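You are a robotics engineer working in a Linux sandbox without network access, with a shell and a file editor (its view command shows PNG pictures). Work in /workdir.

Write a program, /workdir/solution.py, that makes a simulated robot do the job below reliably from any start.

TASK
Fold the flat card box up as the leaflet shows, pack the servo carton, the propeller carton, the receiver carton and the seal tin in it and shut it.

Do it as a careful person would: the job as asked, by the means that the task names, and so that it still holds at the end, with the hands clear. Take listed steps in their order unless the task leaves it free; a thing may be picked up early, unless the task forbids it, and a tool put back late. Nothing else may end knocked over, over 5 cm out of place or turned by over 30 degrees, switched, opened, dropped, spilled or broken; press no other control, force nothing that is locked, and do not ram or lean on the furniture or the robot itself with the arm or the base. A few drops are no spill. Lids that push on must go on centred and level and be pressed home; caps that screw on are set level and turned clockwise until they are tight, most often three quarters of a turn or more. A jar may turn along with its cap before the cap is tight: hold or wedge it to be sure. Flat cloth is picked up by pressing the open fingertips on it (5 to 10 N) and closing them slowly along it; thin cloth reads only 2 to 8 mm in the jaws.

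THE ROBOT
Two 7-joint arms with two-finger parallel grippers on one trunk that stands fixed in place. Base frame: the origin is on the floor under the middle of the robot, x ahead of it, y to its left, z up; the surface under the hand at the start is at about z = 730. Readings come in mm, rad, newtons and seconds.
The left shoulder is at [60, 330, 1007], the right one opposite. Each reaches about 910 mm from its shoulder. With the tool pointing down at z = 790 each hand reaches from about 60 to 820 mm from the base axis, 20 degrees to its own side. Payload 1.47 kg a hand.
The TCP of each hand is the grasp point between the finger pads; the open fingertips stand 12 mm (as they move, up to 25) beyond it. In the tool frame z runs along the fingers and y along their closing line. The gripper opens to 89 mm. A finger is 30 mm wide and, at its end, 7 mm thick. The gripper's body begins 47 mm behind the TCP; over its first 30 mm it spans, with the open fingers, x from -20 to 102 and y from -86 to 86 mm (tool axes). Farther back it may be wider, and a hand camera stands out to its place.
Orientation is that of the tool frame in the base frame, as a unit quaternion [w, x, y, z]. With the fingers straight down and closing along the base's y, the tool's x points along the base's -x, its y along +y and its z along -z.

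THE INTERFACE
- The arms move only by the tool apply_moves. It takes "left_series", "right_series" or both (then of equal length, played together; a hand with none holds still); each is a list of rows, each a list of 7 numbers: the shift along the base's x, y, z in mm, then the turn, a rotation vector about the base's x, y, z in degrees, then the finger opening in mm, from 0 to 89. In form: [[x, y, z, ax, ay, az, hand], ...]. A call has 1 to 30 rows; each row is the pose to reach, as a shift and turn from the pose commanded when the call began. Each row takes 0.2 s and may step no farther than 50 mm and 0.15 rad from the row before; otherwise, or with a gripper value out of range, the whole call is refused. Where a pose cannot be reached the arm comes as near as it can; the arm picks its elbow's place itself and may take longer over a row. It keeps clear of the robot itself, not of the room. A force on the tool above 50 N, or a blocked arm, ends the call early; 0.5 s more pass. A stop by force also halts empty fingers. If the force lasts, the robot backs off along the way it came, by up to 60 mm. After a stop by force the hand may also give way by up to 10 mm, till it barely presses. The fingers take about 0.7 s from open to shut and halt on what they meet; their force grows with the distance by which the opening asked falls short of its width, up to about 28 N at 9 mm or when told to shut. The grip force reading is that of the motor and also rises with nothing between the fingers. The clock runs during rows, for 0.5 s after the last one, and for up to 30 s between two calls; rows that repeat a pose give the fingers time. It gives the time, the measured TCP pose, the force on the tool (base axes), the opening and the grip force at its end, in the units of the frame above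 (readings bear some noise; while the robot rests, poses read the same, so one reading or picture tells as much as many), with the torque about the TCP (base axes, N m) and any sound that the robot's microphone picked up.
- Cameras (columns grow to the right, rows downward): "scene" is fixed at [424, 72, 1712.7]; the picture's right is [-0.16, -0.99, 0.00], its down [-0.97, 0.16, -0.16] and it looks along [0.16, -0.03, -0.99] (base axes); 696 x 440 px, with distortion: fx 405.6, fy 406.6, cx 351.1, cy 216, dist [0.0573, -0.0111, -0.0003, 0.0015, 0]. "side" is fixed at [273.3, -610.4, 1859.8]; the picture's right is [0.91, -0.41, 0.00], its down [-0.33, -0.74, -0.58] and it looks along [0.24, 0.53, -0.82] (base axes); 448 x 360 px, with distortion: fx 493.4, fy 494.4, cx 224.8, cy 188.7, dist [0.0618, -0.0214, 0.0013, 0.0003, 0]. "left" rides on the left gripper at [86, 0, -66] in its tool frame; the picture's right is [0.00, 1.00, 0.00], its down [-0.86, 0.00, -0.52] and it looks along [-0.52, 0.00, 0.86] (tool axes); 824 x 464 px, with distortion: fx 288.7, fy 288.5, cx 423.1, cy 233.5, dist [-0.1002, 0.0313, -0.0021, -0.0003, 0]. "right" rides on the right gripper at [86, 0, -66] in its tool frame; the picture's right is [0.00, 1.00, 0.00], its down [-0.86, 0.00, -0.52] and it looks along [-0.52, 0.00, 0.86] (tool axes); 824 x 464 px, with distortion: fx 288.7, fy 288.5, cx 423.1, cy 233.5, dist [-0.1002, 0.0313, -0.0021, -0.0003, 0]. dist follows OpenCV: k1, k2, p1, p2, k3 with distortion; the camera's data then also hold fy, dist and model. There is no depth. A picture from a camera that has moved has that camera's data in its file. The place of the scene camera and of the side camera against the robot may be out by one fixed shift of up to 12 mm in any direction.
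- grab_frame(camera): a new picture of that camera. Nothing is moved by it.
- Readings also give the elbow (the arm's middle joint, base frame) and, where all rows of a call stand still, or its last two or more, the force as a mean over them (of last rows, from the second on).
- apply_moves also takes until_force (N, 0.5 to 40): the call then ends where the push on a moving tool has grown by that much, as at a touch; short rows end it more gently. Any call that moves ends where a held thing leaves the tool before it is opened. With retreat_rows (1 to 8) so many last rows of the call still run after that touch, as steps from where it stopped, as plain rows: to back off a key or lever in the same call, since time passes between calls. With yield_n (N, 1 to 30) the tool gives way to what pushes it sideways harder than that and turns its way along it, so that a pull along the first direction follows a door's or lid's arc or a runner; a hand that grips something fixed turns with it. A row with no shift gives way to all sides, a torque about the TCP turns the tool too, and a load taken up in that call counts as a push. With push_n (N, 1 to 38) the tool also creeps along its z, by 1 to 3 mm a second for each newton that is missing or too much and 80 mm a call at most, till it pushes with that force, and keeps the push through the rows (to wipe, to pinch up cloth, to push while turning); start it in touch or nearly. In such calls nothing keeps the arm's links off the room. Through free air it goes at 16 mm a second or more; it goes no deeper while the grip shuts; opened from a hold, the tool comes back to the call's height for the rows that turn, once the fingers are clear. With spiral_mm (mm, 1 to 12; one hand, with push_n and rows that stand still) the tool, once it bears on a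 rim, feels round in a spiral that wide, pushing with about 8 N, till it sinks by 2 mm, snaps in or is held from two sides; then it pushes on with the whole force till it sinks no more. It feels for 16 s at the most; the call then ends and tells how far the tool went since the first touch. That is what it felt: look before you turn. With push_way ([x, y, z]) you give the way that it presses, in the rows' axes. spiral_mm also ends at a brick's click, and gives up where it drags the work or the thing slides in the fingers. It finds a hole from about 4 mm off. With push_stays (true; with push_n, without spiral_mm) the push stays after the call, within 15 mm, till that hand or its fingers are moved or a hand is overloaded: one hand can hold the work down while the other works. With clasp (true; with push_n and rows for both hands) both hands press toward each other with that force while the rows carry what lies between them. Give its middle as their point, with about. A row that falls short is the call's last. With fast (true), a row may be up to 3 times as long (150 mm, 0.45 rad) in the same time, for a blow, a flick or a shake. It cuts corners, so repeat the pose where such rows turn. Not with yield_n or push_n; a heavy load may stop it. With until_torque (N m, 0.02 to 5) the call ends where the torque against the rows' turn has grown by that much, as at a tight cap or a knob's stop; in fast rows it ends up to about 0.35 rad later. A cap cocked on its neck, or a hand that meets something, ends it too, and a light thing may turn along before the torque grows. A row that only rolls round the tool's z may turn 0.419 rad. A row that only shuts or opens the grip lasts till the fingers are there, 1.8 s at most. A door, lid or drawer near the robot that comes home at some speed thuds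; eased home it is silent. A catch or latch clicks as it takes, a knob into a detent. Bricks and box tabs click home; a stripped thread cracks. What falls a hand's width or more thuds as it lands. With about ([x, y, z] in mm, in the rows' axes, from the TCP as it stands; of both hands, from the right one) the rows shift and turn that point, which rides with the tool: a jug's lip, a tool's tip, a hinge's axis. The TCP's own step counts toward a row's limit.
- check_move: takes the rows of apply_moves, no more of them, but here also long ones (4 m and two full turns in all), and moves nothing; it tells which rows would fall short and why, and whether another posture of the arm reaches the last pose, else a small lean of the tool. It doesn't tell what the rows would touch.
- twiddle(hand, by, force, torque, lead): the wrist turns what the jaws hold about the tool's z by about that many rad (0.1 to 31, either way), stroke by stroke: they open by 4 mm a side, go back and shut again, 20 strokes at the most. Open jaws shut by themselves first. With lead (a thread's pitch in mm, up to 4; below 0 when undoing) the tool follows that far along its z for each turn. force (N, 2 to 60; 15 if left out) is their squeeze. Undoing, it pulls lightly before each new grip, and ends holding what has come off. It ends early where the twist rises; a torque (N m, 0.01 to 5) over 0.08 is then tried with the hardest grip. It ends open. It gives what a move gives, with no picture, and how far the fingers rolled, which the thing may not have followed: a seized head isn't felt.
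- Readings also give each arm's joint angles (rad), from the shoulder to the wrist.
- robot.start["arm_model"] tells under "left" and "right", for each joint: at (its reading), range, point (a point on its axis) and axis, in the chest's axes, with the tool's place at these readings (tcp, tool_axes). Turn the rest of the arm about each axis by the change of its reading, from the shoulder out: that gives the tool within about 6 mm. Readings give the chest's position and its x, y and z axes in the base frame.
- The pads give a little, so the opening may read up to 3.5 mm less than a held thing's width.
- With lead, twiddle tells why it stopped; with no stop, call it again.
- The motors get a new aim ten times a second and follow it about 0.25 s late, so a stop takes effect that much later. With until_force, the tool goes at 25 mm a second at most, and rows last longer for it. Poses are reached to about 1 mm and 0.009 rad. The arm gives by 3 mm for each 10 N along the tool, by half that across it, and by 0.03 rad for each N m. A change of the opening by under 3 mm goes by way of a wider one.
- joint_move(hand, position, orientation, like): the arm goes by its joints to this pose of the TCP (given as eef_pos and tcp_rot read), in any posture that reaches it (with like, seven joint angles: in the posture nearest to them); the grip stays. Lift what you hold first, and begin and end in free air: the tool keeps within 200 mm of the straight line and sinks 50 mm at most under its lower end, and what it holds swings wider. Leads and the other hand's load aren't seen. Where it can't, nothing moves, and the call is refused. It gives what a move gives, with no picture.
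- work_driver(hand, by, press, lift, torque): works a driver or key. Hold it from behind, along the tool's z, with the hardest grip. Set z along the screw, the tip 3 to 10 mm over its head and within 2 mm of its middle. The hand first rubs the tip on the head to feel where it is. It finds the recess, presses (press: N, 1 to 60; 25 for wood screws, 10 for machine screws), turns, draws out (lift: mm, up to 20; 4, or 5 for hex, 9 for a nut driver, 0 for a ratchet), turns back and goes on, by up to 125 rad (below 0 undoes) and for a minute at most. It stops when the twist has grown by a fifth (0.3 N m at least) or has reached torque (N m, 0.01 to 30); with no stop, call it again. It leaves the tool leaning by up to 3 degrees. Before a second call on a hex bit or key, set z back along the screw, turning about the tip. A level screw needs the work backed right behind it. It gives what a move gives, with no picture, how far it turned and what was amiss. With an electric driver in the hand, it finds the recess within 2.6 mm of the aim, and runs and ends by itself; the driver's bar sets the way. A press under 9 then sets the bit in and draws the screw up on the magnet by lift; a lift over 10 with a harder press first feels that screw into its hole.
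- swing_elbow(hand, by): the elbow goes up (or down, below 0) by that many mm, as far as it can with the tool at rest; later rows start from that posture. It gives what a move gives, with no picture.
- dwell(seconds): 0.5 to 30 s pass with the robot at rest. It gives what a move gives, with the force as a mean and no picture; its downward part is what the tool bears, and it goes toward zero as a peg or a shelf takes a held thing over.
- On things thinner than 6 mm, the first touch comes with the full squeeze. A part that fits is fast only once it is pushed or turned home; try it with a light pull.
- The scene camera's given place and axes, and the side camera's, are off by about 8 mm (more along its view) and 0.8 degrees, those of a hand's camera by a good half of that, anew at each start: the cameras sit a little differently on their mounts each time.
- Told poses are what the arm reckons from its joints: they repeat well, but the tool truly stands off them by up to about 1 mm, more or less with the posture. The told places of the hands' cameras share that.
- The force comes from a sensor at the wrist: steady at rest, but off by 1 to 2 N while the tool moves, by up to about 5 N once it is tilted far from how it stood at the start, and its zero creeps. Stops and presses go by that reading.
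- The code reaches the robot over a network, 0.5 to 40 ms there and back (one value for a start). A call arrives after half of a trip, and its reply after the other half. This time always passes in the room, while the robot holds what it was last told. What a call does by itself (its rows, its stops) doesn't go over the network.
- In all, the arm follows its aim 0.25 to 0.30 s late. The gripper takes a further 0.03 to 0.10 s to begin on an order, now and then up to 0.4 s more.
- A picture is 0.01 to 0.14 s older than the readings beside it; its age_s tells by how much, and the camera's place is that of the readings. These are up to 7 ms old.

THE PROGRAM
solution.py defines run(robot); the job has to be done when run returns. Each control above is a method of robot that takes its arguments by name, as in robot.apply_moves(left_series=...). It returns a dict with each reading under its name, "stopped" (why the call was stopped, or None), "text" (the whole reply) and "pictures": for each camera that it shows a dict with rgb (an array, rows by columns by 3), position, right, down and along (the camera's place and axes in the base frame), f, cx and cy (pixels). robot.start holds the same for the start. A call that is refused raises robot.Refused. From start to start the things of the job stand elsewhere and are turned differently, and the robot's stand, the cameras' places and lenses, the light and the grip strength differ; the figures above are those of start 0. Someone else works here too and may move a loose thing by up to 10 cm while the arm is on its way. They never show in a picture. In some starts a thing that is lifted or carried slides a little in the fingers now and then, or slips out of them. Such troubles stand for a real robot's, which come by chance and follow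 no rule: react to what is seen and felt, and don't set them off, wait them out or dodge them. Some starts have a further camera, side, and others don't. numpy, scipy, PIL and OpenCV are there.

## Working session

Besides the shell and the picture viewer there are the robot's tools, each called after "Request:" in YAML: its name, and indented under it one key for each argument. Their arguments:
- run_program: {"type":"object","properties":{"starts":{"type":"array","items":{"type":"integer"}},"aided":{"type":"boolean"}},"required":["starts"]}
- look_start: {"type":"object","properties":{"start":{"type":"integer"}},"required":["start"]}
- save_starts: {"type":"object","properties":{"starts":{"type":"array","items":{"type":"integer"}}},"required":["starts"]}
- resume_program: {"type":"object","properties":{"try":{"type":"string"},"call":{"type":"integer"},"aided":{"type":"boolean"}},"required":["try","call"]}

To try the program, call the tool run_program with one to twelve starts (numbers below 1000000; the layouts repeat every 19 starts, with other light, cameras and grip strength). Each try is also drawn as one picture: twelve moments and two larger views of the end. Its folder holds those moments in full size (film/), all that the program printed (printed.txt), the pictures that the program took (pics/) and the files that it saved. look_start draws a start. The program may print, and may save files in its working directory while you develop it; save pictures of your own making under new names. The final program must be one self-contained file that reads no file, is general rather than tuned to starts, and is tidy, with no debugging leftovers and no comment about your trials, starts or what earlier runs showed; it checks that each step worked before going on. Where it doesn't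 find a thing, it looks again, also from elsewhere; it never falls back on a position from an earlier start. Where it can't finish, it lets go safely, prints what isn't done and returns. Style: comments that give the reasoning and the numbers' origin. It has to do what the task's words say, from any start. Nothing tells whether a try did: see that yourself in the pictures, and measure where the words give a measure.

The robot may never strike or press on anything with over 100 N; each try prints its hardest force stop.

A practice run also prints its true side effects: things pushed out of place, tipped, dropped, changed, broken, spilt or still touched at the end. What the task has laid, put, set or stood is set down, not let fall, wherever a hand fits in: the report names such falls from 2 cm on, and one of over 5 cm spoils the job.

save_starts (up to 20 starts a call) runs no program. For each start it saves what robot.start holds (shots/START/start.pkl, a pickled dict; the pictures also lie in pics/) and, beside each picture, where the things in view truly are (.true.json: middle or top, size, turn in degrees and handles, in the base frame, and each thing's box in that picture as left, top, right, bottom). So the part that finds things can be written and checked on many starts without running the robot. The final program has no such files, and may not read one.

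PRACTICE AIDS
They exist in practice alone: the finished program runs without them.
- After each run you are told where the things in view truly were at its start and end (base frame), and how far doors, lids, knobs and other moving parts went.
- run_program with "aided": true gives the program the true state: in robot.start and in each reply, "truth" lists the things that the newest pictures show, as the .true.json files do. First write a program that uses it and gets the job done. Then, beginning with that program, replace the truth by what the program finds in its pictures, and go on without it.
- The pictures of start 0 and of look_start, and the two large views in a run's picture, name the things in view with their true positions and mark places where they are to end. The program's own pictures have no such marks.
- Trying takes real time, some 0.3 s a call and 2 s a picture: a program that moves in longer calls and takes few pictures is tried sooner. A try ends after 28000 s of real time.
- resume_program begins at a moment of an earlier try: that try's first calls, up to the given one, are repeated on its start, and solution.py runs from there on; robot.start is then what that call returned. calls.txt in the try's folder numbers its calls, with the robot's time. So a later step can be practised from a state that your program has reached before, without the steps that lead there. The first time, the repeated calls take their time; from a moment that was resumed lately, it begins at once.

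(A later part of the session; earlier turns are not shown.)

```bash
cd /workdir && ls && cat lib1.py hlp.py
```

```text
e_sides.py
exp.py
f_front.py
f_lid.py
f_pack.py
f_sides.py
g.py
geo.py
hlp.py
kin0.py
lay.py
lib0.py
lib1.py
mont.py
pics
runs
shots
solution.py
start0
vis0.py
import numpy as np
from scipy.spatial.transform import Rotation as Rot
def rodr(a,t):
    K=np.array([[0,-a[2],a[1]],[a[2],0,-a[0]],[-a[1],a[0],0]]); return np.eye(3)+np.sin(t)*K+(1-np.cos(t))*K@K
class Chain:
    def __init__(s,start,h):
        m=start['arm_model'][h]; c=np.array(start['chest position'])
        s.at=np.array(m['at']); s.lo,s.hi=np.array(m['range']).T
        s.pt=np.array(m['point'])+c; s.ax=np.array(m['axis']); s.ax/=np.linalg.norm(s.ax,axis=1)[:,None]
        s.tcp=np.array(m['tcp'])+c; s.R=Rot.from_matrix(np.array(m['tool_axes']).T).as_matrix()
    def fk(s,q):
        R=np.eye(3); t=np.zeros(3); P=[];A=[]
        for i in range(7):
            P.append(R@s.pt[i]+t); A.append(R@s.ax[i])
            Q=rodr(s.ax[i],q[i]-s.at[i]); t=t+R@(s.pt[i]-Q@s.pt[i]); R=R@Q
        return R@s.tcp+t,R@s.R,np.array(P),np.array(A)
    def ik(s,p,R,q,pref=None,it=60):
        q=np.array(q,float)
        for _ in range(it):
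            p0,R0,P,A=s.fk(q)
            e=np.r_[(p-p0)/300,Rot.from_matrix(R@R0.T).as_rotvec()]
            J=np.r_[np.cross(A,p0-P).T/300,A.T]
            Ji=J.T@np.linalg.inv(J@J.T+1e-4*np.eye(6))
            d=Ji@e
            if pref is not None: d+=0.3*(np.eye(7)-Ji@J)@(pref-q)
            d*=min(1,0.3/max(abs(d).max(),1e-9))
            q=np.clip(q+d,s.lo+0.02,s.hi-0.02)
            if abs(d).max()<1e-4: break
        return q,np.linalg.norm(e[:3])*300,np.degrees(np.linalg.norm(e[3:]))
import cv2, time
np.set_printoptions(precision=1, suppress=True, linewidth=200, legacy="1.25")
DOWN = np.array([[-1.,0,0],[0,1,0],[0,0,-1]])
def Rx(d): return Rot.from_euler('x',d,degrees=True).as_matrix()
def Ry(d): return Rot.from_euler('y',d,degrees=True).as_matrix()
def Rz(d): return Rot.from_euler('z',d,degrees=True).as_matrix()
def qmat(q): return Rot.from_quat([q[1],q[2],q[3],q[0]]).as_matrix()
def matq(R):
    q=Rot.from_matrix(R).as_quat(); return [float(v) for v in (q[3],q[0],q[1],q[2])]
def V(*a): return np.array(a,float)
class Arms:
    def __init__(s,robot):
        s.r=robot; s.last=robot.start; s.cmd={}
        s.chain={h:Chain(robot.start,h) for h in ('left','right')} if 'arm_model' in robot.start else None
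        for h in ('left','right'):
            s.sync(h, robot.start[h+'_gripper_width'])
    def pose(s,h): return np.array(s.last[h+'_eef_pos'],float), qmat(s.last[h+'_tcp_rot'])
    def force(s,h): return np.array(s.last.get(h+'_mean force',s.last[h+'_contact_force']))
    def sync(s,h,g=None):
        p,R=s.pose(h); s.cmd[h]=(p,R,s.cmd[h][2] if g is None else g)
    def jmove(s,h,p,R,like):
        s.last=s.r.joint_move(hand=h,position=[float(v) for v in p],orientation=matq(R),like=[float(v) for v in like])
        s.cmd[h]=(np.array(p,float),R,s.cmd[h][2])
        print('jmove',h,s.pose(h)[0]-p,s.last[h+'_joint angles'],s.last['stopped'])
    def move(s, step=40, rstep=7.5, hold=0, **kw):
        T={h:kw.pop(h) for h in ('left','right') if h in kw}
        T={h:(v if isinstance(v,list) else [v]) for h,v in T.items()}
        n=len(next(iter(T.values())))
        rows={h:[] for h in T}; cur={h:s.cmd[h] for h in T}
        for i in range(n):
            nx={}; k=1
            for h in T:
                w=T[h][i]; w=tuple(w)+(None,)*(3-len(w))
                nx[h]=tuple(cur[h][j] if w[j] is None else (np.array(w[j],float) if j<2 else w[j]) for j in range(3))
                rv=Rot.from_matrix(nx[h][1]@cur[h][1].T).as_rotvec()
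                k=max(k,int(np.ceil(np.linalg.norm(nx[h][0]-cur[h][0])/step)),int(np.ceil(np.degrees(np.linalg.norm(rv))/rstep)))
            for h in T:
                rv=Rot.from_matrix(nx[h][1]@cur[h][1].T).as_rotvec()
                for j in range(1,k+1):
                    f=j/k
                    rows[h].append((cur[h][0]+f*(nx[h][0]-cur[h][0]),Rot.from_rotvec(rv*f).as_matrix()@cur[h][1],cur[h][2]+f*(nx[h][2]-cur[h][2])))
                cur[h]=nx[h]
        for h in T: rows[h]+= [rows[h][-1]]*hold
        N=len(rows[h])
        for a in range(0,N,30):
            args={}
            for h in T:
                p0,R0,_=s.cmd[h]
                args[h+'_series']=[[*map(float,p-p0),*map(float,np.degrees(Rot.from_matrix(R@R0.T).as_rotvec())),float(np.clip(g,0,89))] for p,R,g in rows[h][a:a+30]]
            s.last=s.r.apply_moves(**args,**kw)
            old=dict(s.cmd)
            for h in T: s.cmd[h]=rows[h][a:a+30][-1]
            if s.last['stopped']:
                'row.s line' and ("as much as was asked" in s.last['stopped'] or print('STOP',s.last['stopped'][:120]))
                for h in T:
                    if "row's line" in s.last['stopped']:
                        k=int(s.last['stopped'].split()[3])-1
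                        L=[old[h]]+rows[h][a:a+30]; p=s.pose(h)[0]; best=None
                        for i in range(max(0,k-3),min(k+1,len(L)-1)):
                            d=L[i+1][0]-L[i][0]; f=np.clip((p-L[i][0])@d/max(d@d,1e-9),0,1); q=L[i][0]+f*d
                            if best is None or np.linalg.norm(q-p)<best[0]: best=(np.linalg.norm(q-p),q,L[i+1][1],L[i+1][2])
                        s.cmd[h]=best[1:]
                    else: s.sync(h)
                break
        for h in T:
            p,R=s.pose(h)
            e=p-s.cmd[h][0]; er=np.degrees(Rot.from_matrix(R@s.cmd[h][1].T).magnitude())
            short=[k for k in s.last if k.startswith(h+' hand out of reach')]
            if short:
                print('  short',h,e,round(er,1),s.last[short[0]]); [s.sync(k) for k in T]
        return s.last

SH={'left side':'LS','right side':'RS','front wall':'FW','back wall':'BW','left back ear':'LBE','left front ear':'LFE','right front ear':'RFE','right back ear':'RBE','wall top':'WT','inner wall':'IW','lid':'LID','lid flap':'FL','left lid wing':'LW','right lid wing':'RW'}
def hinges(r):
    T=r.get('truth')
    if T is None: return ''
    if isinstance(T,dict): T=T['things']
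    o=''
    for t in T:
        n=t['name'].replace('flat card box','').strip()
        if n=='': o+='%s %s t%s '%([int(v) for v in t['centre']],t['yaw']+90,t['tilt'])
        elif n in SH and abs(t['now'])>0.5: o+='%s=%.0f '%(SH[n],t['now'])
    return o

def tipz(w): return 24.4-53.9+np.sqrt(54.7**2-(w/2-9.5)**2)
def tipz(w): return 24.4-53.9+np.sqrt(54.7**2-(w/2-9.5)**2)
def tool(a,lx=0,ly=0): return Rot.from_rotvec(np.radians([-ly,lx,0])).as_matrix()@Rz(a-180)@DOWN
def cs(d): return np.cos(np.radians(d)),np.sin(np.radians(d))
OTHER={'left':'right','right':'left'}; SG={'left':1,'right':-1}
def truth(r):
    T=r.get('truth')
    if isinstance(T,dict): T=T['things']
    return {t['name'].replace('flat card box','').strip():t for t in T}
class X(Arms):
    hide=()
    def frame(s):
        t=truth(s.last)
        if '' not in t or 'back wall' not in t:
            t=truth(s.r.grab_frame(camera='scene'))
        b=t['']; s.c=V(b['centre'][0],b['centre'][1],730); s.psi=(b['yaw']+90+180)%360-180; s.B=Rz(s.psi)
        if b['tilt']>2: s.c=V(*t['back wall']['pivot'][:2],730)-s.B@V(76.5,0,0)
    def P(s,p,R,g=0,pt=(0,0)):
        R=s.B@R
        return (s.c+s.B@V(*p)-R@V(pt[0],pt[1],tipz(g)-(pt[2] if len(pt)>2 else 0)),R,g)
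    def tip(s,h,pt=(0,0)):
        p,R=s.pose(h); return s.B.T@(p+R@V(pt[0],pt[1],tipz(s.cmd[h][2]))-s.c)
    def F(s,h): return s.B.T@s.force(h)
    def say(s,tag,h=None):
        print(tag,*((s.tip(h),s.F(h)) if h else ()),' '.join(x for x in hinges(s.last).split() if x.split('=')[0] not in s.hide), *[v for k,v in s.last.items() if 'sound' in k or 'heard' in k])
    def go(s,h,w,**kw): return s.move(**{h:w},**kw)
    def up(s,h,z=110):
        p,R,g=s.cmd[h]; return (V(p[0],p[1],max(p[2],730+z+tipz(g))),R,g)
    def press(s,h,xy,R,g,pt):
        ax=R[:,2]
        s.go(h,[s.P((*xy,90),R,g,pt),s.P(V(*xy,3)-ax*60,R,g,pt),s.P(V(*xy,3)-ax*5,R,g,pt)],hold=1)
        s.go(h,s.P(V(*xy,3)+ax*7,R,g,pt),step=3,hold=2); f=s.F(h)
        s.go(h,(),hold=3,push_n=25,push_stays=True,push_way=[0,0,-1]); print('press',f,s.F(h))
    def unpress(s,h,d=80):
        s.sync(h); p,R,g=s.cmd[h]
        for k in range(3):
            s.go(h,(p-R[:,2]*d,R,g),step=15)
            if not s.last['stopped']: break
    def ncall(s): return
```

```bash
cd /workdir && cat f_sides.py f_front.py f_lid.py f_pack.py exp.py vis0.py lay.py mont.py
```

```text
def side(A,w):
    s=SG[w]; o=OTHER[w]
    Rw=tool(90*s); pt=(-15,0)
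    def L(y,z,R=Rw): return A.P((0,s*y,z),R,0,pt)
    A.move(**{w:[A.up(w),L(140,110)],o:[A.up(o),A.P((0,-s*58,110),tool(-90*s,0,-15*s),70,(15,0))]})
    A.go(w,L(140,8),hold=1)
    A.go(w,L(140,-5),until_force=3,step=2); z0=A.tip(w,pt)[2]
    A.go(w,L(140,z0+0.1))
    A.press(o,(0,-s*58),tool(-90*s,0,-15*s),70,(15,0))
    A.go(w,L(128,z0+0.1),step=2,hold=2)
    y0=s*A.tip(w,pt)[1]+0.3; A.say('edge %.1f %.1f'%(z0,y0),w)
    h=y0-48.4
    def arc(th,r): c,n=cs(th); return L(h+r*c,z0+r*n)
    A.go(w,arc(0,39.5),hold=1,step=2)
    A.go(w,[arc(t,39.5) for t in range(3,46,3)],hold=1); A.say('s1',w)
    A.go(w,[L(h+60,40)],step=8)
    A.go(w,[L(h+60,1),L(h+48,1),L(h+45,2)],step=6,hold=1)
    A.go(w,[L(h+48.4*cs(t)[0]-3,48.4*cs(t)[1]-8) for t in range(15,51,5)],hold=1); A.say('s2',w)
    def at(th):
        c,n=cs(th); y=max(48.4*c,36*c)+1.5*n
        return L(h+y,1.5+min(36*n-1.5*c,27 if th<90 else 99))
    A.go(w,[at(t) for t in list(range(50,131,10))+[138]],hold=2); A.say('over',w)
    A.last=A.r.dwell(seconds=25)
    A.go(w,[at(t) for t in range(130,59,-10)]); A.say('set',w)
def ears(A,w,th=80):
    s=SG[w]; S=Rx(-s*(90-th)); R=S@tool(90*s)
    def at(e,ph,off=0,z=20,r=36):
        c,n=cs(ph); d=V(e*c,-s*n,0); N=V(e*n,s*c,0)
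        sup=max(6.5*abs(n)+15*abs(c),12.5*abs(n)+8*abs(c))
        return A.P(V(0,s*84,1.5)+S@(V(e*73.3,0,z)+r*d+(1.5+sup+off)*N),R)
    for e in (1,-1):
        A.go(w,[A.up(w,70),at(e,0,8,70),at(e,0,8)])
        A.go(w,[at(e,p) for p in range(0,151,10)],hold=2); A.say('ear',w)
        A.last=A.r.dwell(seconds=5)
        A.go(w,[at(e,p) for p in range(140,69,-10)]+[at(e,70,3,70)]); A.say('set',w)
def edge(fw,wt,iw,r=44.6):
    p=V(-76.5,1.5)
    for ang,l in ((fw,48.2),(fw+wt,6.7),(fw+wt+iw,r)):
        c,n=cs(ang); p=p+l*V(-c,n)
    return p+1.5*V(-n,-c)
def front1(A,w):
    o=OTHER[w]; s=SG[w]; g=45; hw=g/2+3.25
    # finger A (far side) on the tab, finger B on the plain edge
    def L(x,z,roll=0,yaw=0,lean=0,B=False):
        R=Rz(yaw)@tool(0,-lean,s*roll)
        return A.P((x,-s*(40-2*hw*B),z),R,g,(15,s*hw*(-1 if B else 1)))
    A.go(w,[L(-187,100),L(-187,8)],hold=1)
    A.go(w,L(-187,-1),until_force=3,step=2); z0=A.tip(w)[2]; A.say('table',w)
    A.go(w,L(-187,z0+0.1))
    A.go(w,L(-175,z0+0.1),step=2,hold=2); A.say('edge',w)
    dx=A.tip(w,(15,0))[0]-0.3+179
    def arc(a,push): x,z=edge(a,0.9*a,0.85*a,47.6); return x+dx+push,z+z0
    A.go(w,L(*arc(0,5.5)),hold=1,step=2); A.say('in',w)
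    A.go(w,[L(*arc(a,5.5)) for a in range(1,9)],hold=2); A.say('arc',w)
    x,z=arc(8,5.5)
    A.go(w,L(x,z,15),hold=2,rstep=3); A.say('roll',w)
    xb=A.B.T@(A.cmd[w][0]+A.cmd[w][1]@V(15,-s*hw,tipz(g))-A.c)
    A.go(w,L(x+1,z,15,-s*8),hold=2,rstep=2); A.say('yaw',w)
    for a in range(12,49,6):
        x,z=edge(a,0.8*a,0.7*a)
        A.go(w,L(x+dx+4,z-14,15,-s*8,0,True),hold=2,step=4); A.say('arc %d'%a,w)
    A.go(w,[L(-200,70,15,0,0,True)],step=8,hold=2); A.say('rel',w)
def front2(A,w):
    s=SG[w]
    def I(x,z,tilt,g):  # centre of the leading fingertip's round end
        R=tool(90*s,-tilt); sg=np.sign(R[0,1])
        return A.P((x,0,z),R,g,(0,sg*(g/2+3.25),3.25))
    def cfg(fw,ga,r=36):
        p=V(-76.5,1.5); 
        for ang,l in ((fw,48.2),(fw+ga/2,6.7),(fw+ga,r)):
            c,n=cs(ang); p=p+l*V(-c,n)
        return p+4.75*V(-n,-c)
    A.go(w,[I(-190,100,20,45),I(-190,40,20,45)],hold=1); A.say('pre',w)
    for fw,ga in [(25,16),(45,25),(70,38),(90,50),(90,70),(90,90)]:
        A.go(w,I(*cfg(fw,ga),20,45),step=6,hold=2); A.say((fw,ga),w)
    for ph in range(10,91,10):
        p=cfg(90,90+ph); tilt=np.interp(ph,[0,30,60,90],[20,12,5,0]); g=(p[0]+81.3)/cs(tilt)[0]-6.5
        A.go(w,I(*p,tilt,g),step=3,hold=3); A.say((ph,round(g,1),A.last[w+'_gripper_width'],A.last[w+'_finger_force']),w)
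    p,R,g=A.cmd[w]
    A.last=A.go(w,(p,R,0),hold=4); A.say(('shut',A.last[w+'_gripper_width']),w); print(A.last['text'][:700])
    A.go(w,(p,R,30),hold=4); A.say('open',w)
    A.go(w,A.up(w,120),hold=2); A.say('up',w)
def leaning(a,toward,by):
    c,n=cs(toward); return tool(a,by*c,by*n)
def hold(A,h,xy,a,lean=20,g=70): A.press(h,xy,leaning(a,a,lean),g,(15,0))
def over_hold(A,h,xy,a,lean=20,g=70,z=110): return A.P((*xy,z),leaning(a,a,lean),g,(15,0))
def crease(A,w,at,beta,L,a1,a2,top,T=25,slide=(0,0),lean2=10):
    u=V(*cs(beta),0); at=V(*at,0); sg=1 if (a1-beta)%360==0 else -1; pt=(-15*sg,0)
    def H(d,z): return A.P(at+d*u+V(0,0,z),tool(a1),0,pt)
    def D(): return (A.tip(w,pt)-at)@u
    A.go(w,[A.up(w),H(L+8,110),H(L+8,8)],hold=1)
    A.go(w,H(L+8,-5),until_force=3,step=2); z0=A.tip(w,pt)[2]
    A.go(w,H(L+8,z0+0.1))
    A.go(w,H(L-4,z0+0.1),step=2,hold=2)
    h=D()+0.3-L; A.say('edge %.1f %.1f'%(z0,h),w)
    def arc(th,r): c,n=cs(th); return H(h+r*c,z0+r*n)
    r=L-9
    A.go(w,arc(0,r),hold=1,step=2); A.say('in',w)
    A.go(w,[arc(t,r) for t in range(3,46,3)],hold=1); A.say('s1',w)
    A.go(w,[H(h+L+10,35)],step=8,hold=1); A.say('rel',w)
    A.go(w,[H(h+L+10,1),H(h+L,1),H(h+L-3,2)],step=6,hold=1)
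    A.go(w,[H(h+L*cs(t)[0]-3,L*cs(t)[1]-8) for t in range(15,56,5)],hold=1); A.say('s2',w)
    rc=L-10
    def push(th):
        f=np.clip((th-55)/35,0,1); a=a1+f*(a2-a1); c,n=cs(th)
        e,k=np.abs(cs(a-beta)); sup=max(15*e+6.5*k,8*e+12.5*k)
        if th<=90: d=L*c+1.5+sup; z=min(L*n-10,rc)
        else:
            d=rc*c+4.75*n+3.25+np.interp(th,[90,125],[6,0]); z=1.5+rc*n-4.75*c-3.25
        return A.P(at+(h+d)*u+V(0,0,z+z0)+f*V(*slide,0),leaning(a,beta,lean2*np.clip((th-90)/40,0,1)))
    A.go(w,[push(t) for t in list(range(60,top,10))+[top]],hold=2); A.say('over',w)
    A.last=A.r.dwell(seconds=T)
    A.go(w,[push(t) for t in range(top-10,89,-10)]+[A.P(at+(h+30)*u+V(0,0,rc)+V(*slide,0),tool(a2))],hold=1); A.say('set',w)
def tip_tray(A,w,y=-45):
    s=SG[w]
    def at(th,push):
        c,n=cs(th); d=154.5+3.25-push; hh=35
        p=V(76.5-d*c+hh*n,y,1.5+d*n+hh*c)
        R=tool(90*s,-10*c); return A.P(p,R,0,(0,3.25*np.sign(R[0,1]),3.25))
    A.go(w,[A.up(w),at(0,-15)[0:1]+at(0,-15)[1:]][:1]+[A.P((-100,y,110),tool(90*s,-10)),at(0,-15)])
    A.go(w,at(0,3),step=3,hold=2); A.say('in',w)
    for a in range(0,90,15):
        A.go(w,[at(t,3+min(t/15,2)) for t in range(a+3,a+16,3)],hold=2); A.say(a+15,w)
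    A.last=A.r.dwell(seconds=20)
    A.go(w,[at(t,3) for t in range(85,34,-5)]+[at(35,-25)],hold=2); A.say('set',w)
def lower_tray(A,w,th=40):
    s=SG[w]
    def at(t,g,out=0):
        c,n=cs(t); d,hh=85,22
        R=tool(0,t-20); p=V(76.5-d*c+hh*n,s*84,1.5+d*n+hh*c)-out*R[:,2]
        return A.P(p,R,g,(0,0,tipz(g)-tipz(3)))
    A.go(w,[A.up(w,170),at(th,40,90),at(th,40)]); A.go(w,at(th,0),hold=2); A.say('pinch',w)
    for a in (30,20,10,0):
        A.go(w,at(a,0),step=4,hold=1); A.say(a,w)
    A.go(w,at(0,30),hold=2); A.go(w,at(0,30,80)); A.say('down',w)
def shut(A,w,y=35):
    o=OTHER[w]; s=SG[w]
    RH=tool(-90*s,0,-20*s)
    def H(g,out=0): return A.P(V(-73.2,-s*35,24)-out*RH[:,2],RH,g)
    def at(bw,ld,off=0,r=120):
        c,n=cs(bw); h=V(76.5+48.4*c,1.5+48.4*n); t=bw+ld; c,n=cs(t); d=V(c,n); N=V(n,-c)
        if t<=90: e=h+142.8*d; p=V(e[0]+1.5+12.5+off,e[1]-22)
        else: p=h+r*d+(4.75+off)*N+V(3.25+np.interp(t,[90,125],[6,0]),-3.25)
        return A.P((p[0],s*y,p[1]),tool(90*s,0,10*s))
    A.move(**{o:[A.up(o,150),H(30,110),H(30)],w:[A.up(w,190),A.P((250,s*y,190),tool(90*s),0),at(40,0,15)]})
    A.go(o,H(0),hold=2); A.say('pinch',o)
    for c in [(40,0),(60,5),(80,10),(88,20),(88,32)]:
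        A.go(w,at(*c),step=8,hold=2); A.say(c,w)
    A.go(o,H(22),hold=2); A.say('open',o)
    A.go(o,[H(22,40),(H(22,60)[0]+A.B@V(-70,-s*40,0),)],step=15,hold=2); A.say('gone',w)
    for c in [(88,45),(88,55),(88,65),(88,72),(89,78),(90,84),(90,88),(90,90),(90,91.5)]:
        A.go(w,at(*c),step=5,hold=2); A.say(c,w)
        if c[1] in (65,90): A.r.grab_frame(camera=w)
    A.last=A.r.dwell(seconds=5)
    for off in (3,10,30,80): A.go(w,at(90,90,off),step=5,hold=3); A.say(('off',off),w)
SLOT={'servo carton':(-28,32,40,20),'receiver carton':(-28,-32,34,18),'propeller carton':(31,35,48,19),'seal tin':(31,-35,45,19)}
def pack(A,T,names):
    h='right'
    for n in names:
        t=T[n]; x,y,wd,ht=SLOT[n]; p=V(t['centre'][0],t['centre'][1],730+6)
        a=(t['yaw']+90)%180-90
        if n=='seal tin': a=0
        if n=='propeller carton': a=(a+45)%90-45
        R=tool(a); g=wd+16
        def W(z,g): return (p+V(0,0,z+tipz(wd)),R,g)
        A.go(h,[A.up(h,100),A.P((0,-220,100),tool(0),g),W(100,g),W(30,g)]); A.go(h,W(0,g),step=10,hold=1)
        A.go(h,W(0,0),hold=1); f0=A.force(h); print(n,A.last['right_gripper_width'],A.last['right_finger_force'],f0)
        A.go(h,W(70,0),hold=3); print('weight',A.force(h))
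        def B(z,g): return (A.c+A.B@V(x,y,9+z+tipz(wd)),A.B@tool(0),g)
        A.go(h,[A.P((x,-200,75),tool(0),0),B(62,0),B(8,0)],hold=1); A.go(h,B(-3,0),until_force=2,step=3); print('touch',A.cmd[h][0][2]-B(0,0)[0][2])
        p,R,_=A.cmd[h]; A.go(h,(p,R,wd+6),hold=2); A.go(h,B(90,wd+6)); A.say('put',h)
def shut(A,w='left',r=55):
    o=OTHER[w]; s=SG[w]
    RH=Ry(-20)@tool(180)
    def H(x,z,y=0): return A.P((x,y,z),RH,0,(-15,0))
    def end(bw,ld,r):
        c,n=cs(bw); h=V(76.5+48.4*c,1.5+48.4*n); c,n=cs(bw+ld); return h+r*V(c,n),V(n,-c)
    def at(bw,ld,off=0,r=110):
        t=bw+ld; p,N=end(bw,ld,r); p=p+(1.5+off)*N
        if t<90: e,_=end(bw,ld,142.8); p=V(e[0]+1.5+off,e[1]-30)
        return A.P((p[0],0,p[1]),tool(0),0,(-15,0))
    def fl(ld,th,r=30):
        e,_=end(90,ld,142.8); c,n=cs(90+ld+th); p=e+r*V(c,n)+1.5*V(n,-c)
        return H(p[0],max(p[1],59))
    A.go(w,[A.up(w,200),A.P((285,0,200),tool(0),0),at(40,0,45),at(40,0,15)])
    A.go(o,[A.P((-100,-180,150),tool(0)),A.P((-100,-180,150),tool(90)),A.P((-110,-150,150),tool(180)),H(-100,110),H(-100,35)])
    A.go(o,H(-79,35),hold=2); A.say('stop',o)
    for c in [(40,0),(60,2),(80,6),(90,15),(90,30),(90,45)]:
        A.go(w,at(*c),step=8,hold=2); A.say(c,w)
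    A.go(w,[at(90,50,0,85),at(90,55,0,r)],step=8,hold=2); A.say(55,w)
    A.go(o,[H(-110,35),H(-110,105)],hold=1); A.say('up',o)
    A.go(w,at(90,63,0,r),step=4,hold=2); A.say(63,w)
    A.r.grab_frame(camera=w);A.r.grab_frame(camera=o)
    A.go(o,[fl(63,t) for t in range(40,81,10)],step=8,hold=2); A.say('flap',o)
    A.go(o,[fl(63,t) for t in range(85,106,5)],step=8,hold=2); A.say('flap',o)
    for c in (68,72,76,80):
        A.move(**{w:at(90,c,0,r),o:fl(c,min(105,182-c))},step=3,hold=2); A.say(c,w); A.say(c,o)
    A.r.grab_frame(camera=w);A.r.grab_frame(camera=o)
    A.go(o,[H(-90,62),H(-110,100)],step=10,hold=1); A.say('gone',w)
    A.go(w,[at(90,80,0,r),at(90,80,0,110)],step=8)
    for c in [83,86,88,90,91.5]:
        A.go(w,at(90,c,0,110),step=5,hold=2); A.say(c,w)
    A.last=A.r.dwell(seconds=15)
    for off in (3,10,30,80): A.go(w,at(90,90,off),step=5,hold=3); A.say(('off',off),w)
    A.last=A.r.dwell(seconds=20); A.say('later')
def run(robot):
    A=X(robot); A.sync('left',0); A.sync('right',0); A.frame(); A.hide=('LFE','RFE','FW','WT','IW','LBE','RBE'); w='left'; o='right'
    def end(bw,ld,r):
        c,n=cs(bw); h=V(76.5+48.4*c,1.5+48.4*n); c,n=cs(bw+ld); return h+r*V(c,n),V(n,-c)
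    def at(bw,ld,off=0,r=55):
        p,N=end(bw,ld,r); p=p+(1.5+off)*N
        return A.P((p[0],0,p[1]),tool(0),0,(-15,0))
    RH=Ry(-20)@tool(180)
    def H(x,z,y=0): return A.P((x,y,z),RH,0,(15,0))
    A.say('start',w)
    for c in (84,87,90): A.go(w,at(90,c),step=3,hold=2); A.say(c,w)
    A.go(o,[H(-60,100),H(-60,62)],hold=1)
    for z in (56,53,51,49): A.go(o,H(-60,z),step=2,hold=2); A.say(z,o)
    A.go(w,at(90,90,60),step=10,hold=2); A.say('off',w)
    A.last=robot.dwell(seconds=10)
    for z in (52,55,60,120): A.go(o,H(-60,z),step=5,hold=2); A.say(z,o)
    A.go(o,A.P((-120,0,130),RH))
    for k in range(3): A.last=robot.dwell(seconds=30); A.say('later')
    robot.grab_frame(camera='left');robot.grab_frame(camera='right')
import numpy as np, cv2, json
from PIL import Image
def load(f):
    p=json.load(open(f.replace('.png','.json'))); p={k:(np.array(v) if isinstance(v,list) else v) for k,v in p.items()}
    p['rgb']=np.array(Image.open(f).convert('RGB')); return p
def project(pic,P):
    d=np.asarray(P,float)-pic['position']; z=d@pic['along']; x=d@pic['right']/z; y=d@pic['down']/z
    k1,k2,p1,p2,k3=pic['dist']; r2=x*x+y*y; k=1+k1*r2+k2*r2*r2+k3*r2**3
    u=x*k+2*p1*x*y+p2*(r2+2*x*x); v=y*k+p1*(r2+2*y*y)+2*p2*x*y
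    return np.stack([pic['f']*u+pic['cx'],pic['fy']*v+pic['cy']],-1)
def ortho(pic,c,yaw,xr,yr,z,s):
    xs=np.arange(xr[1],xr[0],-1/s); ys=np.arange(yr[1],yr[0],-1/s)
    X,Y=np.meshgrid(xs,ys,indexing='ij'); a=np.radians(yaw)
    P=np.stack([c[0]+X*np.cos(a)-Y*np.sin(a),c[1]+X*np.sin(a)+Y*np.cos(a),X*0+z],-1)
    uv=project(pic,P).astype(np.float32)
    return cv2.remap(pic['rgb'],uv[...,0],uv[...,1],cv2.INTER_CUBIC)
def ray(pic,u,v):
    K=np.array([[pic['f'],0,pic['cx']],[0,pic['fy'],pic['cy']],[0,0,1]])
    x,y=cv2.undistortPointsIter(np.array([[[u,v]]],float),K,np.array(pic['dist']),None,None,(3,40,1e-9))[0,0]
    d=x*pic['right']+y*pic['down']+pic['along']; return d/np.linalg.norm(d)
def tri(obs):
    A=0;b=0
    for pic,u,v in obs:
        d=ray(pic,u,v); M=np.eye(3)-np.outer(d,d); A=A+M; b=b+M@pic['position']
    return np.linalg.solve(A,b)
def onz(pic,u,v,z=730):
    d=ray(pic,u,v); return pic['position']+d*(z-pic['position'][2])/d[2]
import json,pickle,numpy as np
def layout(s):
    T={}
    for c in ['scene','right','left','side']:
        try: d=json.load(open(f'shots/{s}/pics/000_{c}.true.json'))
        except: continue
        for t in d['things']: T[t['name']]=t
    return T
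if __name__=='__main__':
  for s in range(19):
    T=layout(s); b=T['flat card box']; c=np.array(b['centre']); psi=b['yaw']+90; a=np.radians(psi)
    R=np.array([[np.cos(a),-np.sin(a),0],[np.sin(a),np.cos(a),0],[0,0,1]])
    o='%2d c=%s psi=%4.0f '%(s,c.astype(int),psi)
    for x in (-190,-75,0,200,320):
        p=c+R@[x,0,0]; o+='| %d,%d '%(np.hypot(p[0]-60,p[1]-330),np.hypot(p[0]-60,p[1]+330))
    o+=' items '+' '.join('(%d,%d)'%tuple((R.T@(np.array(T[n]['centre'])-c))[:2]) for n in ('servo carton','propeller carton','receiver carton','seal tin') if n in T)
    print(o)
import sys
from PIL import Image, ImageDraw
# usage: mont.py out cols scale [rot] files...
out=sys.argv[1]; cols=int(sys.argv[2]); sc=float(sys.argv[3]); fs=sys.argv[4:]
ims=[]
for f in fs:
    i=Image.open(f).convert('RGB')
    if ('left' in f or 'right' in f) and 'pics/0' in f or ('_left.png' in f or '_right.png' in f): i=i.rotate(180)
    i=i.resize((int(i.width*sc),int(i.height*sc)),Image.LANCZOS)
    ImageDraw.Draw(i).text((3,3),f.split('/')[-1],fill=(255,0,0))
    ims.append(i)
w=max(i.width for i in ims); h=max(i.height for i in ims)
W=Image.new('RGB',(w*cols,h*((len(ims)+cols-1)//cols)))
for j,i in enumerate(ims): W.paste(i,((j%cols)*w,(j//cols)*h))
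W.save(out)
```

```bash
cd /workdir && python3 lay.py; ls shots/0 shots/0/pics; cat shots/0/pics/000_scene.true.json | head -c 3000; ls runs | tail -5; cat e_sides.py | head -60
```

```text
 0 c=[508 117 731] psi=   5 | 345,502 | 433,577 | 496,632 | 676,796 | 788,901  items (-63,-276) (78,-233) (270,-176) (152,-211)
 1 c=[379 185 731] psi=  25 | 268,458 | 306,544 | 350,605 | 503,780 | 609,890  items (-30,-192) (206,-271) (-53,-294) (61,-315)
 2 c=[426  51 731] psi= -25 | 277,500 | 387,509 | 460,528 | 656,622 | 775,700  items (55,-316) (126,-174) (195,-175) (325,-109)
 3 c=[399  28 731] psi=  -9 | 311,416 | 392,454 | 454,493 | 631,628 | 743,723  items (24,-252) (67,-175) (185,-196) (336,-125)
 4 c=[508 176 731] psi= -15 | 284,614 | 398,645 | 473,675 | 673,785 | 793,867  items (-21,-310) (-66,-225) (-144,-175) (158,-183)
 5 c=[424 156 731] psi=  15 | 287,472 | 349,550 | 403,607 | 570,774 | 679,881  items (-218,-266) (-72,-202) (124,-194) (70,-267)
 6 c=[447 163 731] psi=  -6 | 246,549 | 350,590 | 421,626 | 615,752 | 733,841  items (-118,-336) (-72,-187) (61,-331) (145,-279)
 7 c=[498  75 731] psi= -13 | 330,514 | 435,557 | 506,596 | 700,728 | 817,820  items (-44,-350) (-30,-204) (28,-184) (191,-233)
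 8 c=[403 139 731] psi= -16 | 211,545 | 320,559 | 392,581 | 589,676 | 707,753  items (13,-259) (102,-267) (-78,-193) (245,-194)
 9 c=[506  58 731] psi= -26 | 333,545 | 447,566 | 522,591 | 721,694 | 841,774  items (97,-321) (118,-221) (-25,-306) (303,-170)
10 c=[430  57 731] psi=  28 | 414,359 | 432,464 | 459,535 | 575,728 | 663,845  items (-193,-231) (-237,-123) (8,-265) (-125,-317)
11 c=[343 236 731] psi=   0 | 132,573 | 228,603 | 298,632 | 492,744 | 610,827  items (-78,-189) (89,-238) (195,-219) (281,-232)
12 c=[389 165 731] psi=  -8 | 197,540 | 297,565 | 368,594 | 561,704 | 679,787  items (-57,-330) (22,-193) (65,-283) (209,-229)
13 c=[354 197 731] psi=  -6 | 154,556 | 252,578 | 322,603 | 516,706 | 634,786  items (-11,-307) (228,-201) (108,-266) (308,-114)
14 c=[382 152 731] psi=  -8 | 202,525 | 299,551 | 367,579 | 559,690 | 676,774  items (-38,-197) (81,-247) (160,-204) (364,-210)
15 c=[497 269 731] psi= -17 | 255,702 | 367,720 | 441,741 | 639,828 | 758,898  items (-133,-199) (-8,-310) (268,-202) (61,-225)
16 c=[471  90 731] psi=   9 | 350,449 | 420,529 | 475,587 | 643,757 | 751,865  items (-101,-186) (81,-286) (158,-169) (36,-192)
17 c=[565 140 731] psi=  13 | 395,533 | 478,626 | 539,689 | 714,868 | 825,980  items (-218,-28) (184,-232) (-192,-241) (25,-196)
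18 c=[362 238 731] psi=   4 | 154,566 | 247,606 | 315,643 | 507,768 | 625,856  items (-105,-247) (18,-239) (270,-236) (138,-256)
shots/0:
pics
start.pkl

shots/0/pics:
000_left.json
000_left.png
000_left.true.json
000_right.json
000_right.png
000_right.true.json
000_scene.json
000_scene.png
000_scene.true.json
000_side.json
000_side.png
000_side.true.json
{"time_s": 0.0, "things": [{"name": "flat card box", "centre": [508.0, 117.0, 731.0], "size": [168.0, 153.0, 3.0], "yaw": -85.0, "tilt": 0, "foot_top_z": [730.0, 733.0], "box": [292, 216, 375, 295]}, {"name": "servo carton", "centre": [469.0, -164.0, 740.0], "size": [54.0, 40.0, 20.0], "yaw": -42.0, "tilt": 0, "foot_top_z": [730.0, 750.0], "box": [439, 238, 466, 267]}, {"name": "flat card box inside", "top": [510.0, 117.0, 733.0], "size": [141.0, 116.0], "yaw": -85.0}, {"name": "propeller carton", "centre": [607.0, -109.0, 739.0], "size": [48.0, 48.0, 19.0], "yaw": -103.0, "tilt": 0, "foot_top_z": [730.0, 749.0], "box": [407, 189, 429, 211]}, {"name": "receiver carton", "centre": [793.0, -35.0, 739.0], "size": [52.0, 34.0, 18.0], "yaw": 106.0, "tilt": 0, "foot_top_z": [730.0, 748.0], "box": [364, 122, 388, 144]}, {"name": "seal tin", "centre": [678.0, -80.0, 739.0], "size": [45.0, 45.0, 19.0], "yaw": 170.0, "tilt": 0, "foot_top_z": [730.0, 749.0], "box": [393, 164, 411, 184]}, {"name": "flat card box left side", "centre": [498.0, 225.0, 731.0], "moves": "turns", "axis": [1.0, 0.09, 0.0], "pivot": [500.0, 201.0, 731.0], "now": 0.0, "shut_open": [90.0, 0.0], "box": [273, 234, 306, 300]}, {"name": "flat card box left front ear", "centre": [396.0, 216.0, 731.0], "handles": [[374.0, 204.0, 731.0]], "moves": "turns", "axis": [-0.09, 1.0, 0.0], "pivot": [425.0, 219.0, 731.0], "now": -0.0, "shut_open": [90.0, 0.0], "box": [287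, 294, 310, 323]}, {"name": "flat card box left back ear", "centre": [598.0, 234.0, 731.0], "handles": [[619.0, 226.0, 731.0]], "moves": "turns", "axis": [0.09, -1.0, 0.0], "pivot": [571.0, 232.0, 731.0], "now": 0.0, "shut_open": [90.0, 0.0], "box": [271, 213, 291, 238]}, {"name": "flat card box front wall", "centre": [408.0, 108.0, 731.0], "moves": "turns", "axis": [-0.09, 1.0, 0.0], "pivot": [432.0, 110.0, 731.0], "now": -0.0, "shut_open": [90.0, 0.0], "box": [306, 278, 381, 317]}, {"name": "blue test plug", "centre": [537.0, 367.0, 736.0], "size": [11.0, 11.0, 45.0], "yaw": 90.0, "tilt": 90, "foot_top_z": [730.0, 741.0]}, {"name": "flat card box back wall", "centre": [608.0, 126.0, 731.0], "moves": "turns", "axis": [0.09, -1.0, 0.0], "pivot": [584.0, 124.0, 731.0], "now": -0.0, "shut_open": [90.0, 0.0], "box": [288, 197, 359, 233]}, {"name": "flat card box wall top", "centre": [380.0, 106.0, 731.0], "moves": "turns", "axis": [-0.09, 1.0, 0.0], "pivot": [384.0, 106.0, 731.0], "now": -0.0, "shut_open": [90.0, 0.0], "box": [313, 298, 380, 318]}, {"name": "blue test lead", "centre": [442.0, 391.0, 733.0], "corners": [[387.0, 407.0, 732.0], [383.0, 376.0, 732.0], [516.0, 367.0, 736.0], [516.0, 413.0, 736.0]], "top_z": 736.0}, {"name": "flat card box inner wall", "centre": [353.0, 103.0, 731.0], "handles": [[338.0, 102.0, 731.0]], "moves": "turns", "axis": [-0.09, 1.0, 0.0], "pivot": [377.0, 105.0, 731.0], "now": 0.0, "shut_open": [90.0, 0.0], "box": [313, 300, 384, 338]}, {"name": "blue test plug", "centre": [537.0, 413.0, 736.0], "si029_start0
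030_start0
031_start0
032_start0
033_start0
def side(A,w):
    s=SG[w]; o=OTHER[w]
    Rw=tool(90*s); pt=(-15,0)
    def L(y,z,R=Rw): return A.P((0,s*y,z),R,0,pt)
    A.move(**{w:[A.up(w),L(140,110)],o:[A.up(o),A.P((0,-s*58,110),tool(-90*s,0,-15*s),70,(15,0))]})
    A.go(w,L(140,8),hold=1)
    A.go(w,L(140,-5),until_force=3,step=2); z0=A.tip(w,pt)[2]
    A.go(w,L(140,z0+0.1))
    A.press(o,(0,-s*58),tool(-90*s,0,-15*s),70,(15,0))
    A.go(w,L(128,z0+0.1),step=2,hold=2)
    y0=s*A.tip(w,pt)[1]+0.3; A.say('edge %.1f %.1f'%(z0,y0),w)
    h=y0-48.4
    def arc(th,r): c,n=cs(th); return L(h+r*c,z0+r*n)
    A.go(w,arc(0,39.5),hold=1,step=2)
    A.go(w,[arc(t,39.5) for t in range(3,46,3)],hold=1); A.say('s1',w)
    A.go(w,[L(h+60,40)],step=8)
    A.go(w,[L(h+60,1),L(h+48,1),L(h+45,2)],step=6,hold=1)
    A.go(w,[L(h+48.4*cs(t)[0]-3,48.4*cs(t)[1]-8) for t in range(15,51,5)],hold=1); A.say('s2',w)
    def at(th):
        c,n=cs(th); y=max(48.4*c,36*c)+1.5*n
        return L(h+y,1.5+min(36*n-1.5*c,27 if th<90 else 99))
    A.go(w,[at(t) for t in list(range(50,131,10))+[138]],hold=2); A.say('over',w)
    A.last=A.r.dwell(seconds=25)
    A.go(w,[at(t) for t in range(130,59,-10)]); A.say('set',w)
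def ears(A,w,th=80):
    s=SG[w]; S=Rx(-s*(90-th)); R=S@tool(90*s)
    def at(e,ph,off=0,z=20,r=36):
        c,n=cs(ph); d=V(e*c,-s*n,0); N=V(e*n,s*c,0)
        sup=max(6.5*abs(n)+15*abs(c),12.5*abs(n)+8*abs(c))
        return A.P(V(0,s*84,1.5)+S@(V(e*73.3,0,z)+r*d+(1.5+sup+off)*N),R)
    for e in (1,-1):
        A.go(w,[A.up(w,70),at(e,0,8,70),at(e,0,8)])
        A.go(w,[at(e,p) for p in range(0,151,10)],hold=2); A.say('ear',w)
        A.last=A.r.dwell(seconds=5)
        A.go(w,[at(e,p) for p in range(140,69,-10)]+[at(e,70,3,70)]); A.say('set',w)
def run(robot):
    A=X(robot); A.frame()
    A.move(right=([500,-200,950],None,0),left=([480,300,990],None,0))
    A.jmove('left',[480,330,990],Rz(270)@DOWN,[0,0.1,0,1.9,0,1.1,1.6])
    A.jmove('right',[500,-100,950],Rz(90)@DOWN,[0.6,0.1,0,1.9,0,1.1,2.0])
    side(A,'left'); A.go('left',A.up('left')); A.unpress('right'); A.frame()
    side(A,'right'); ears(A,'right'); A.go('right',A.up('right')); A.unpress('left'); A.frame()
    A.move(left=A.P((0,140,110),tool(90)),right=A.P((0,-58,110),tool(-90,0,-15),70,(15,0)))
    A.press('right',(0,-58),tool(-90,0,-15),70,(15,0))
    ears(A,'left'); A.go('left',A.up('left')); A.unpress('right'); A.say('end')
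    robot.grab_frame(camera='left');robot.grab_frame(camera='right')
```

```bash
cd /workdir && python3 mont.py /tmp/m1.png 3 0.9 shots/{0,1,2,3,4,5,6,7,8}/pics/000_scene.png; python3 mont.py /tmp/m2.png 3 0.9 shots/{9,10,11,12,13,14,15,16,17,18}/pics/000_scene.png
```

```text
(no output)
```

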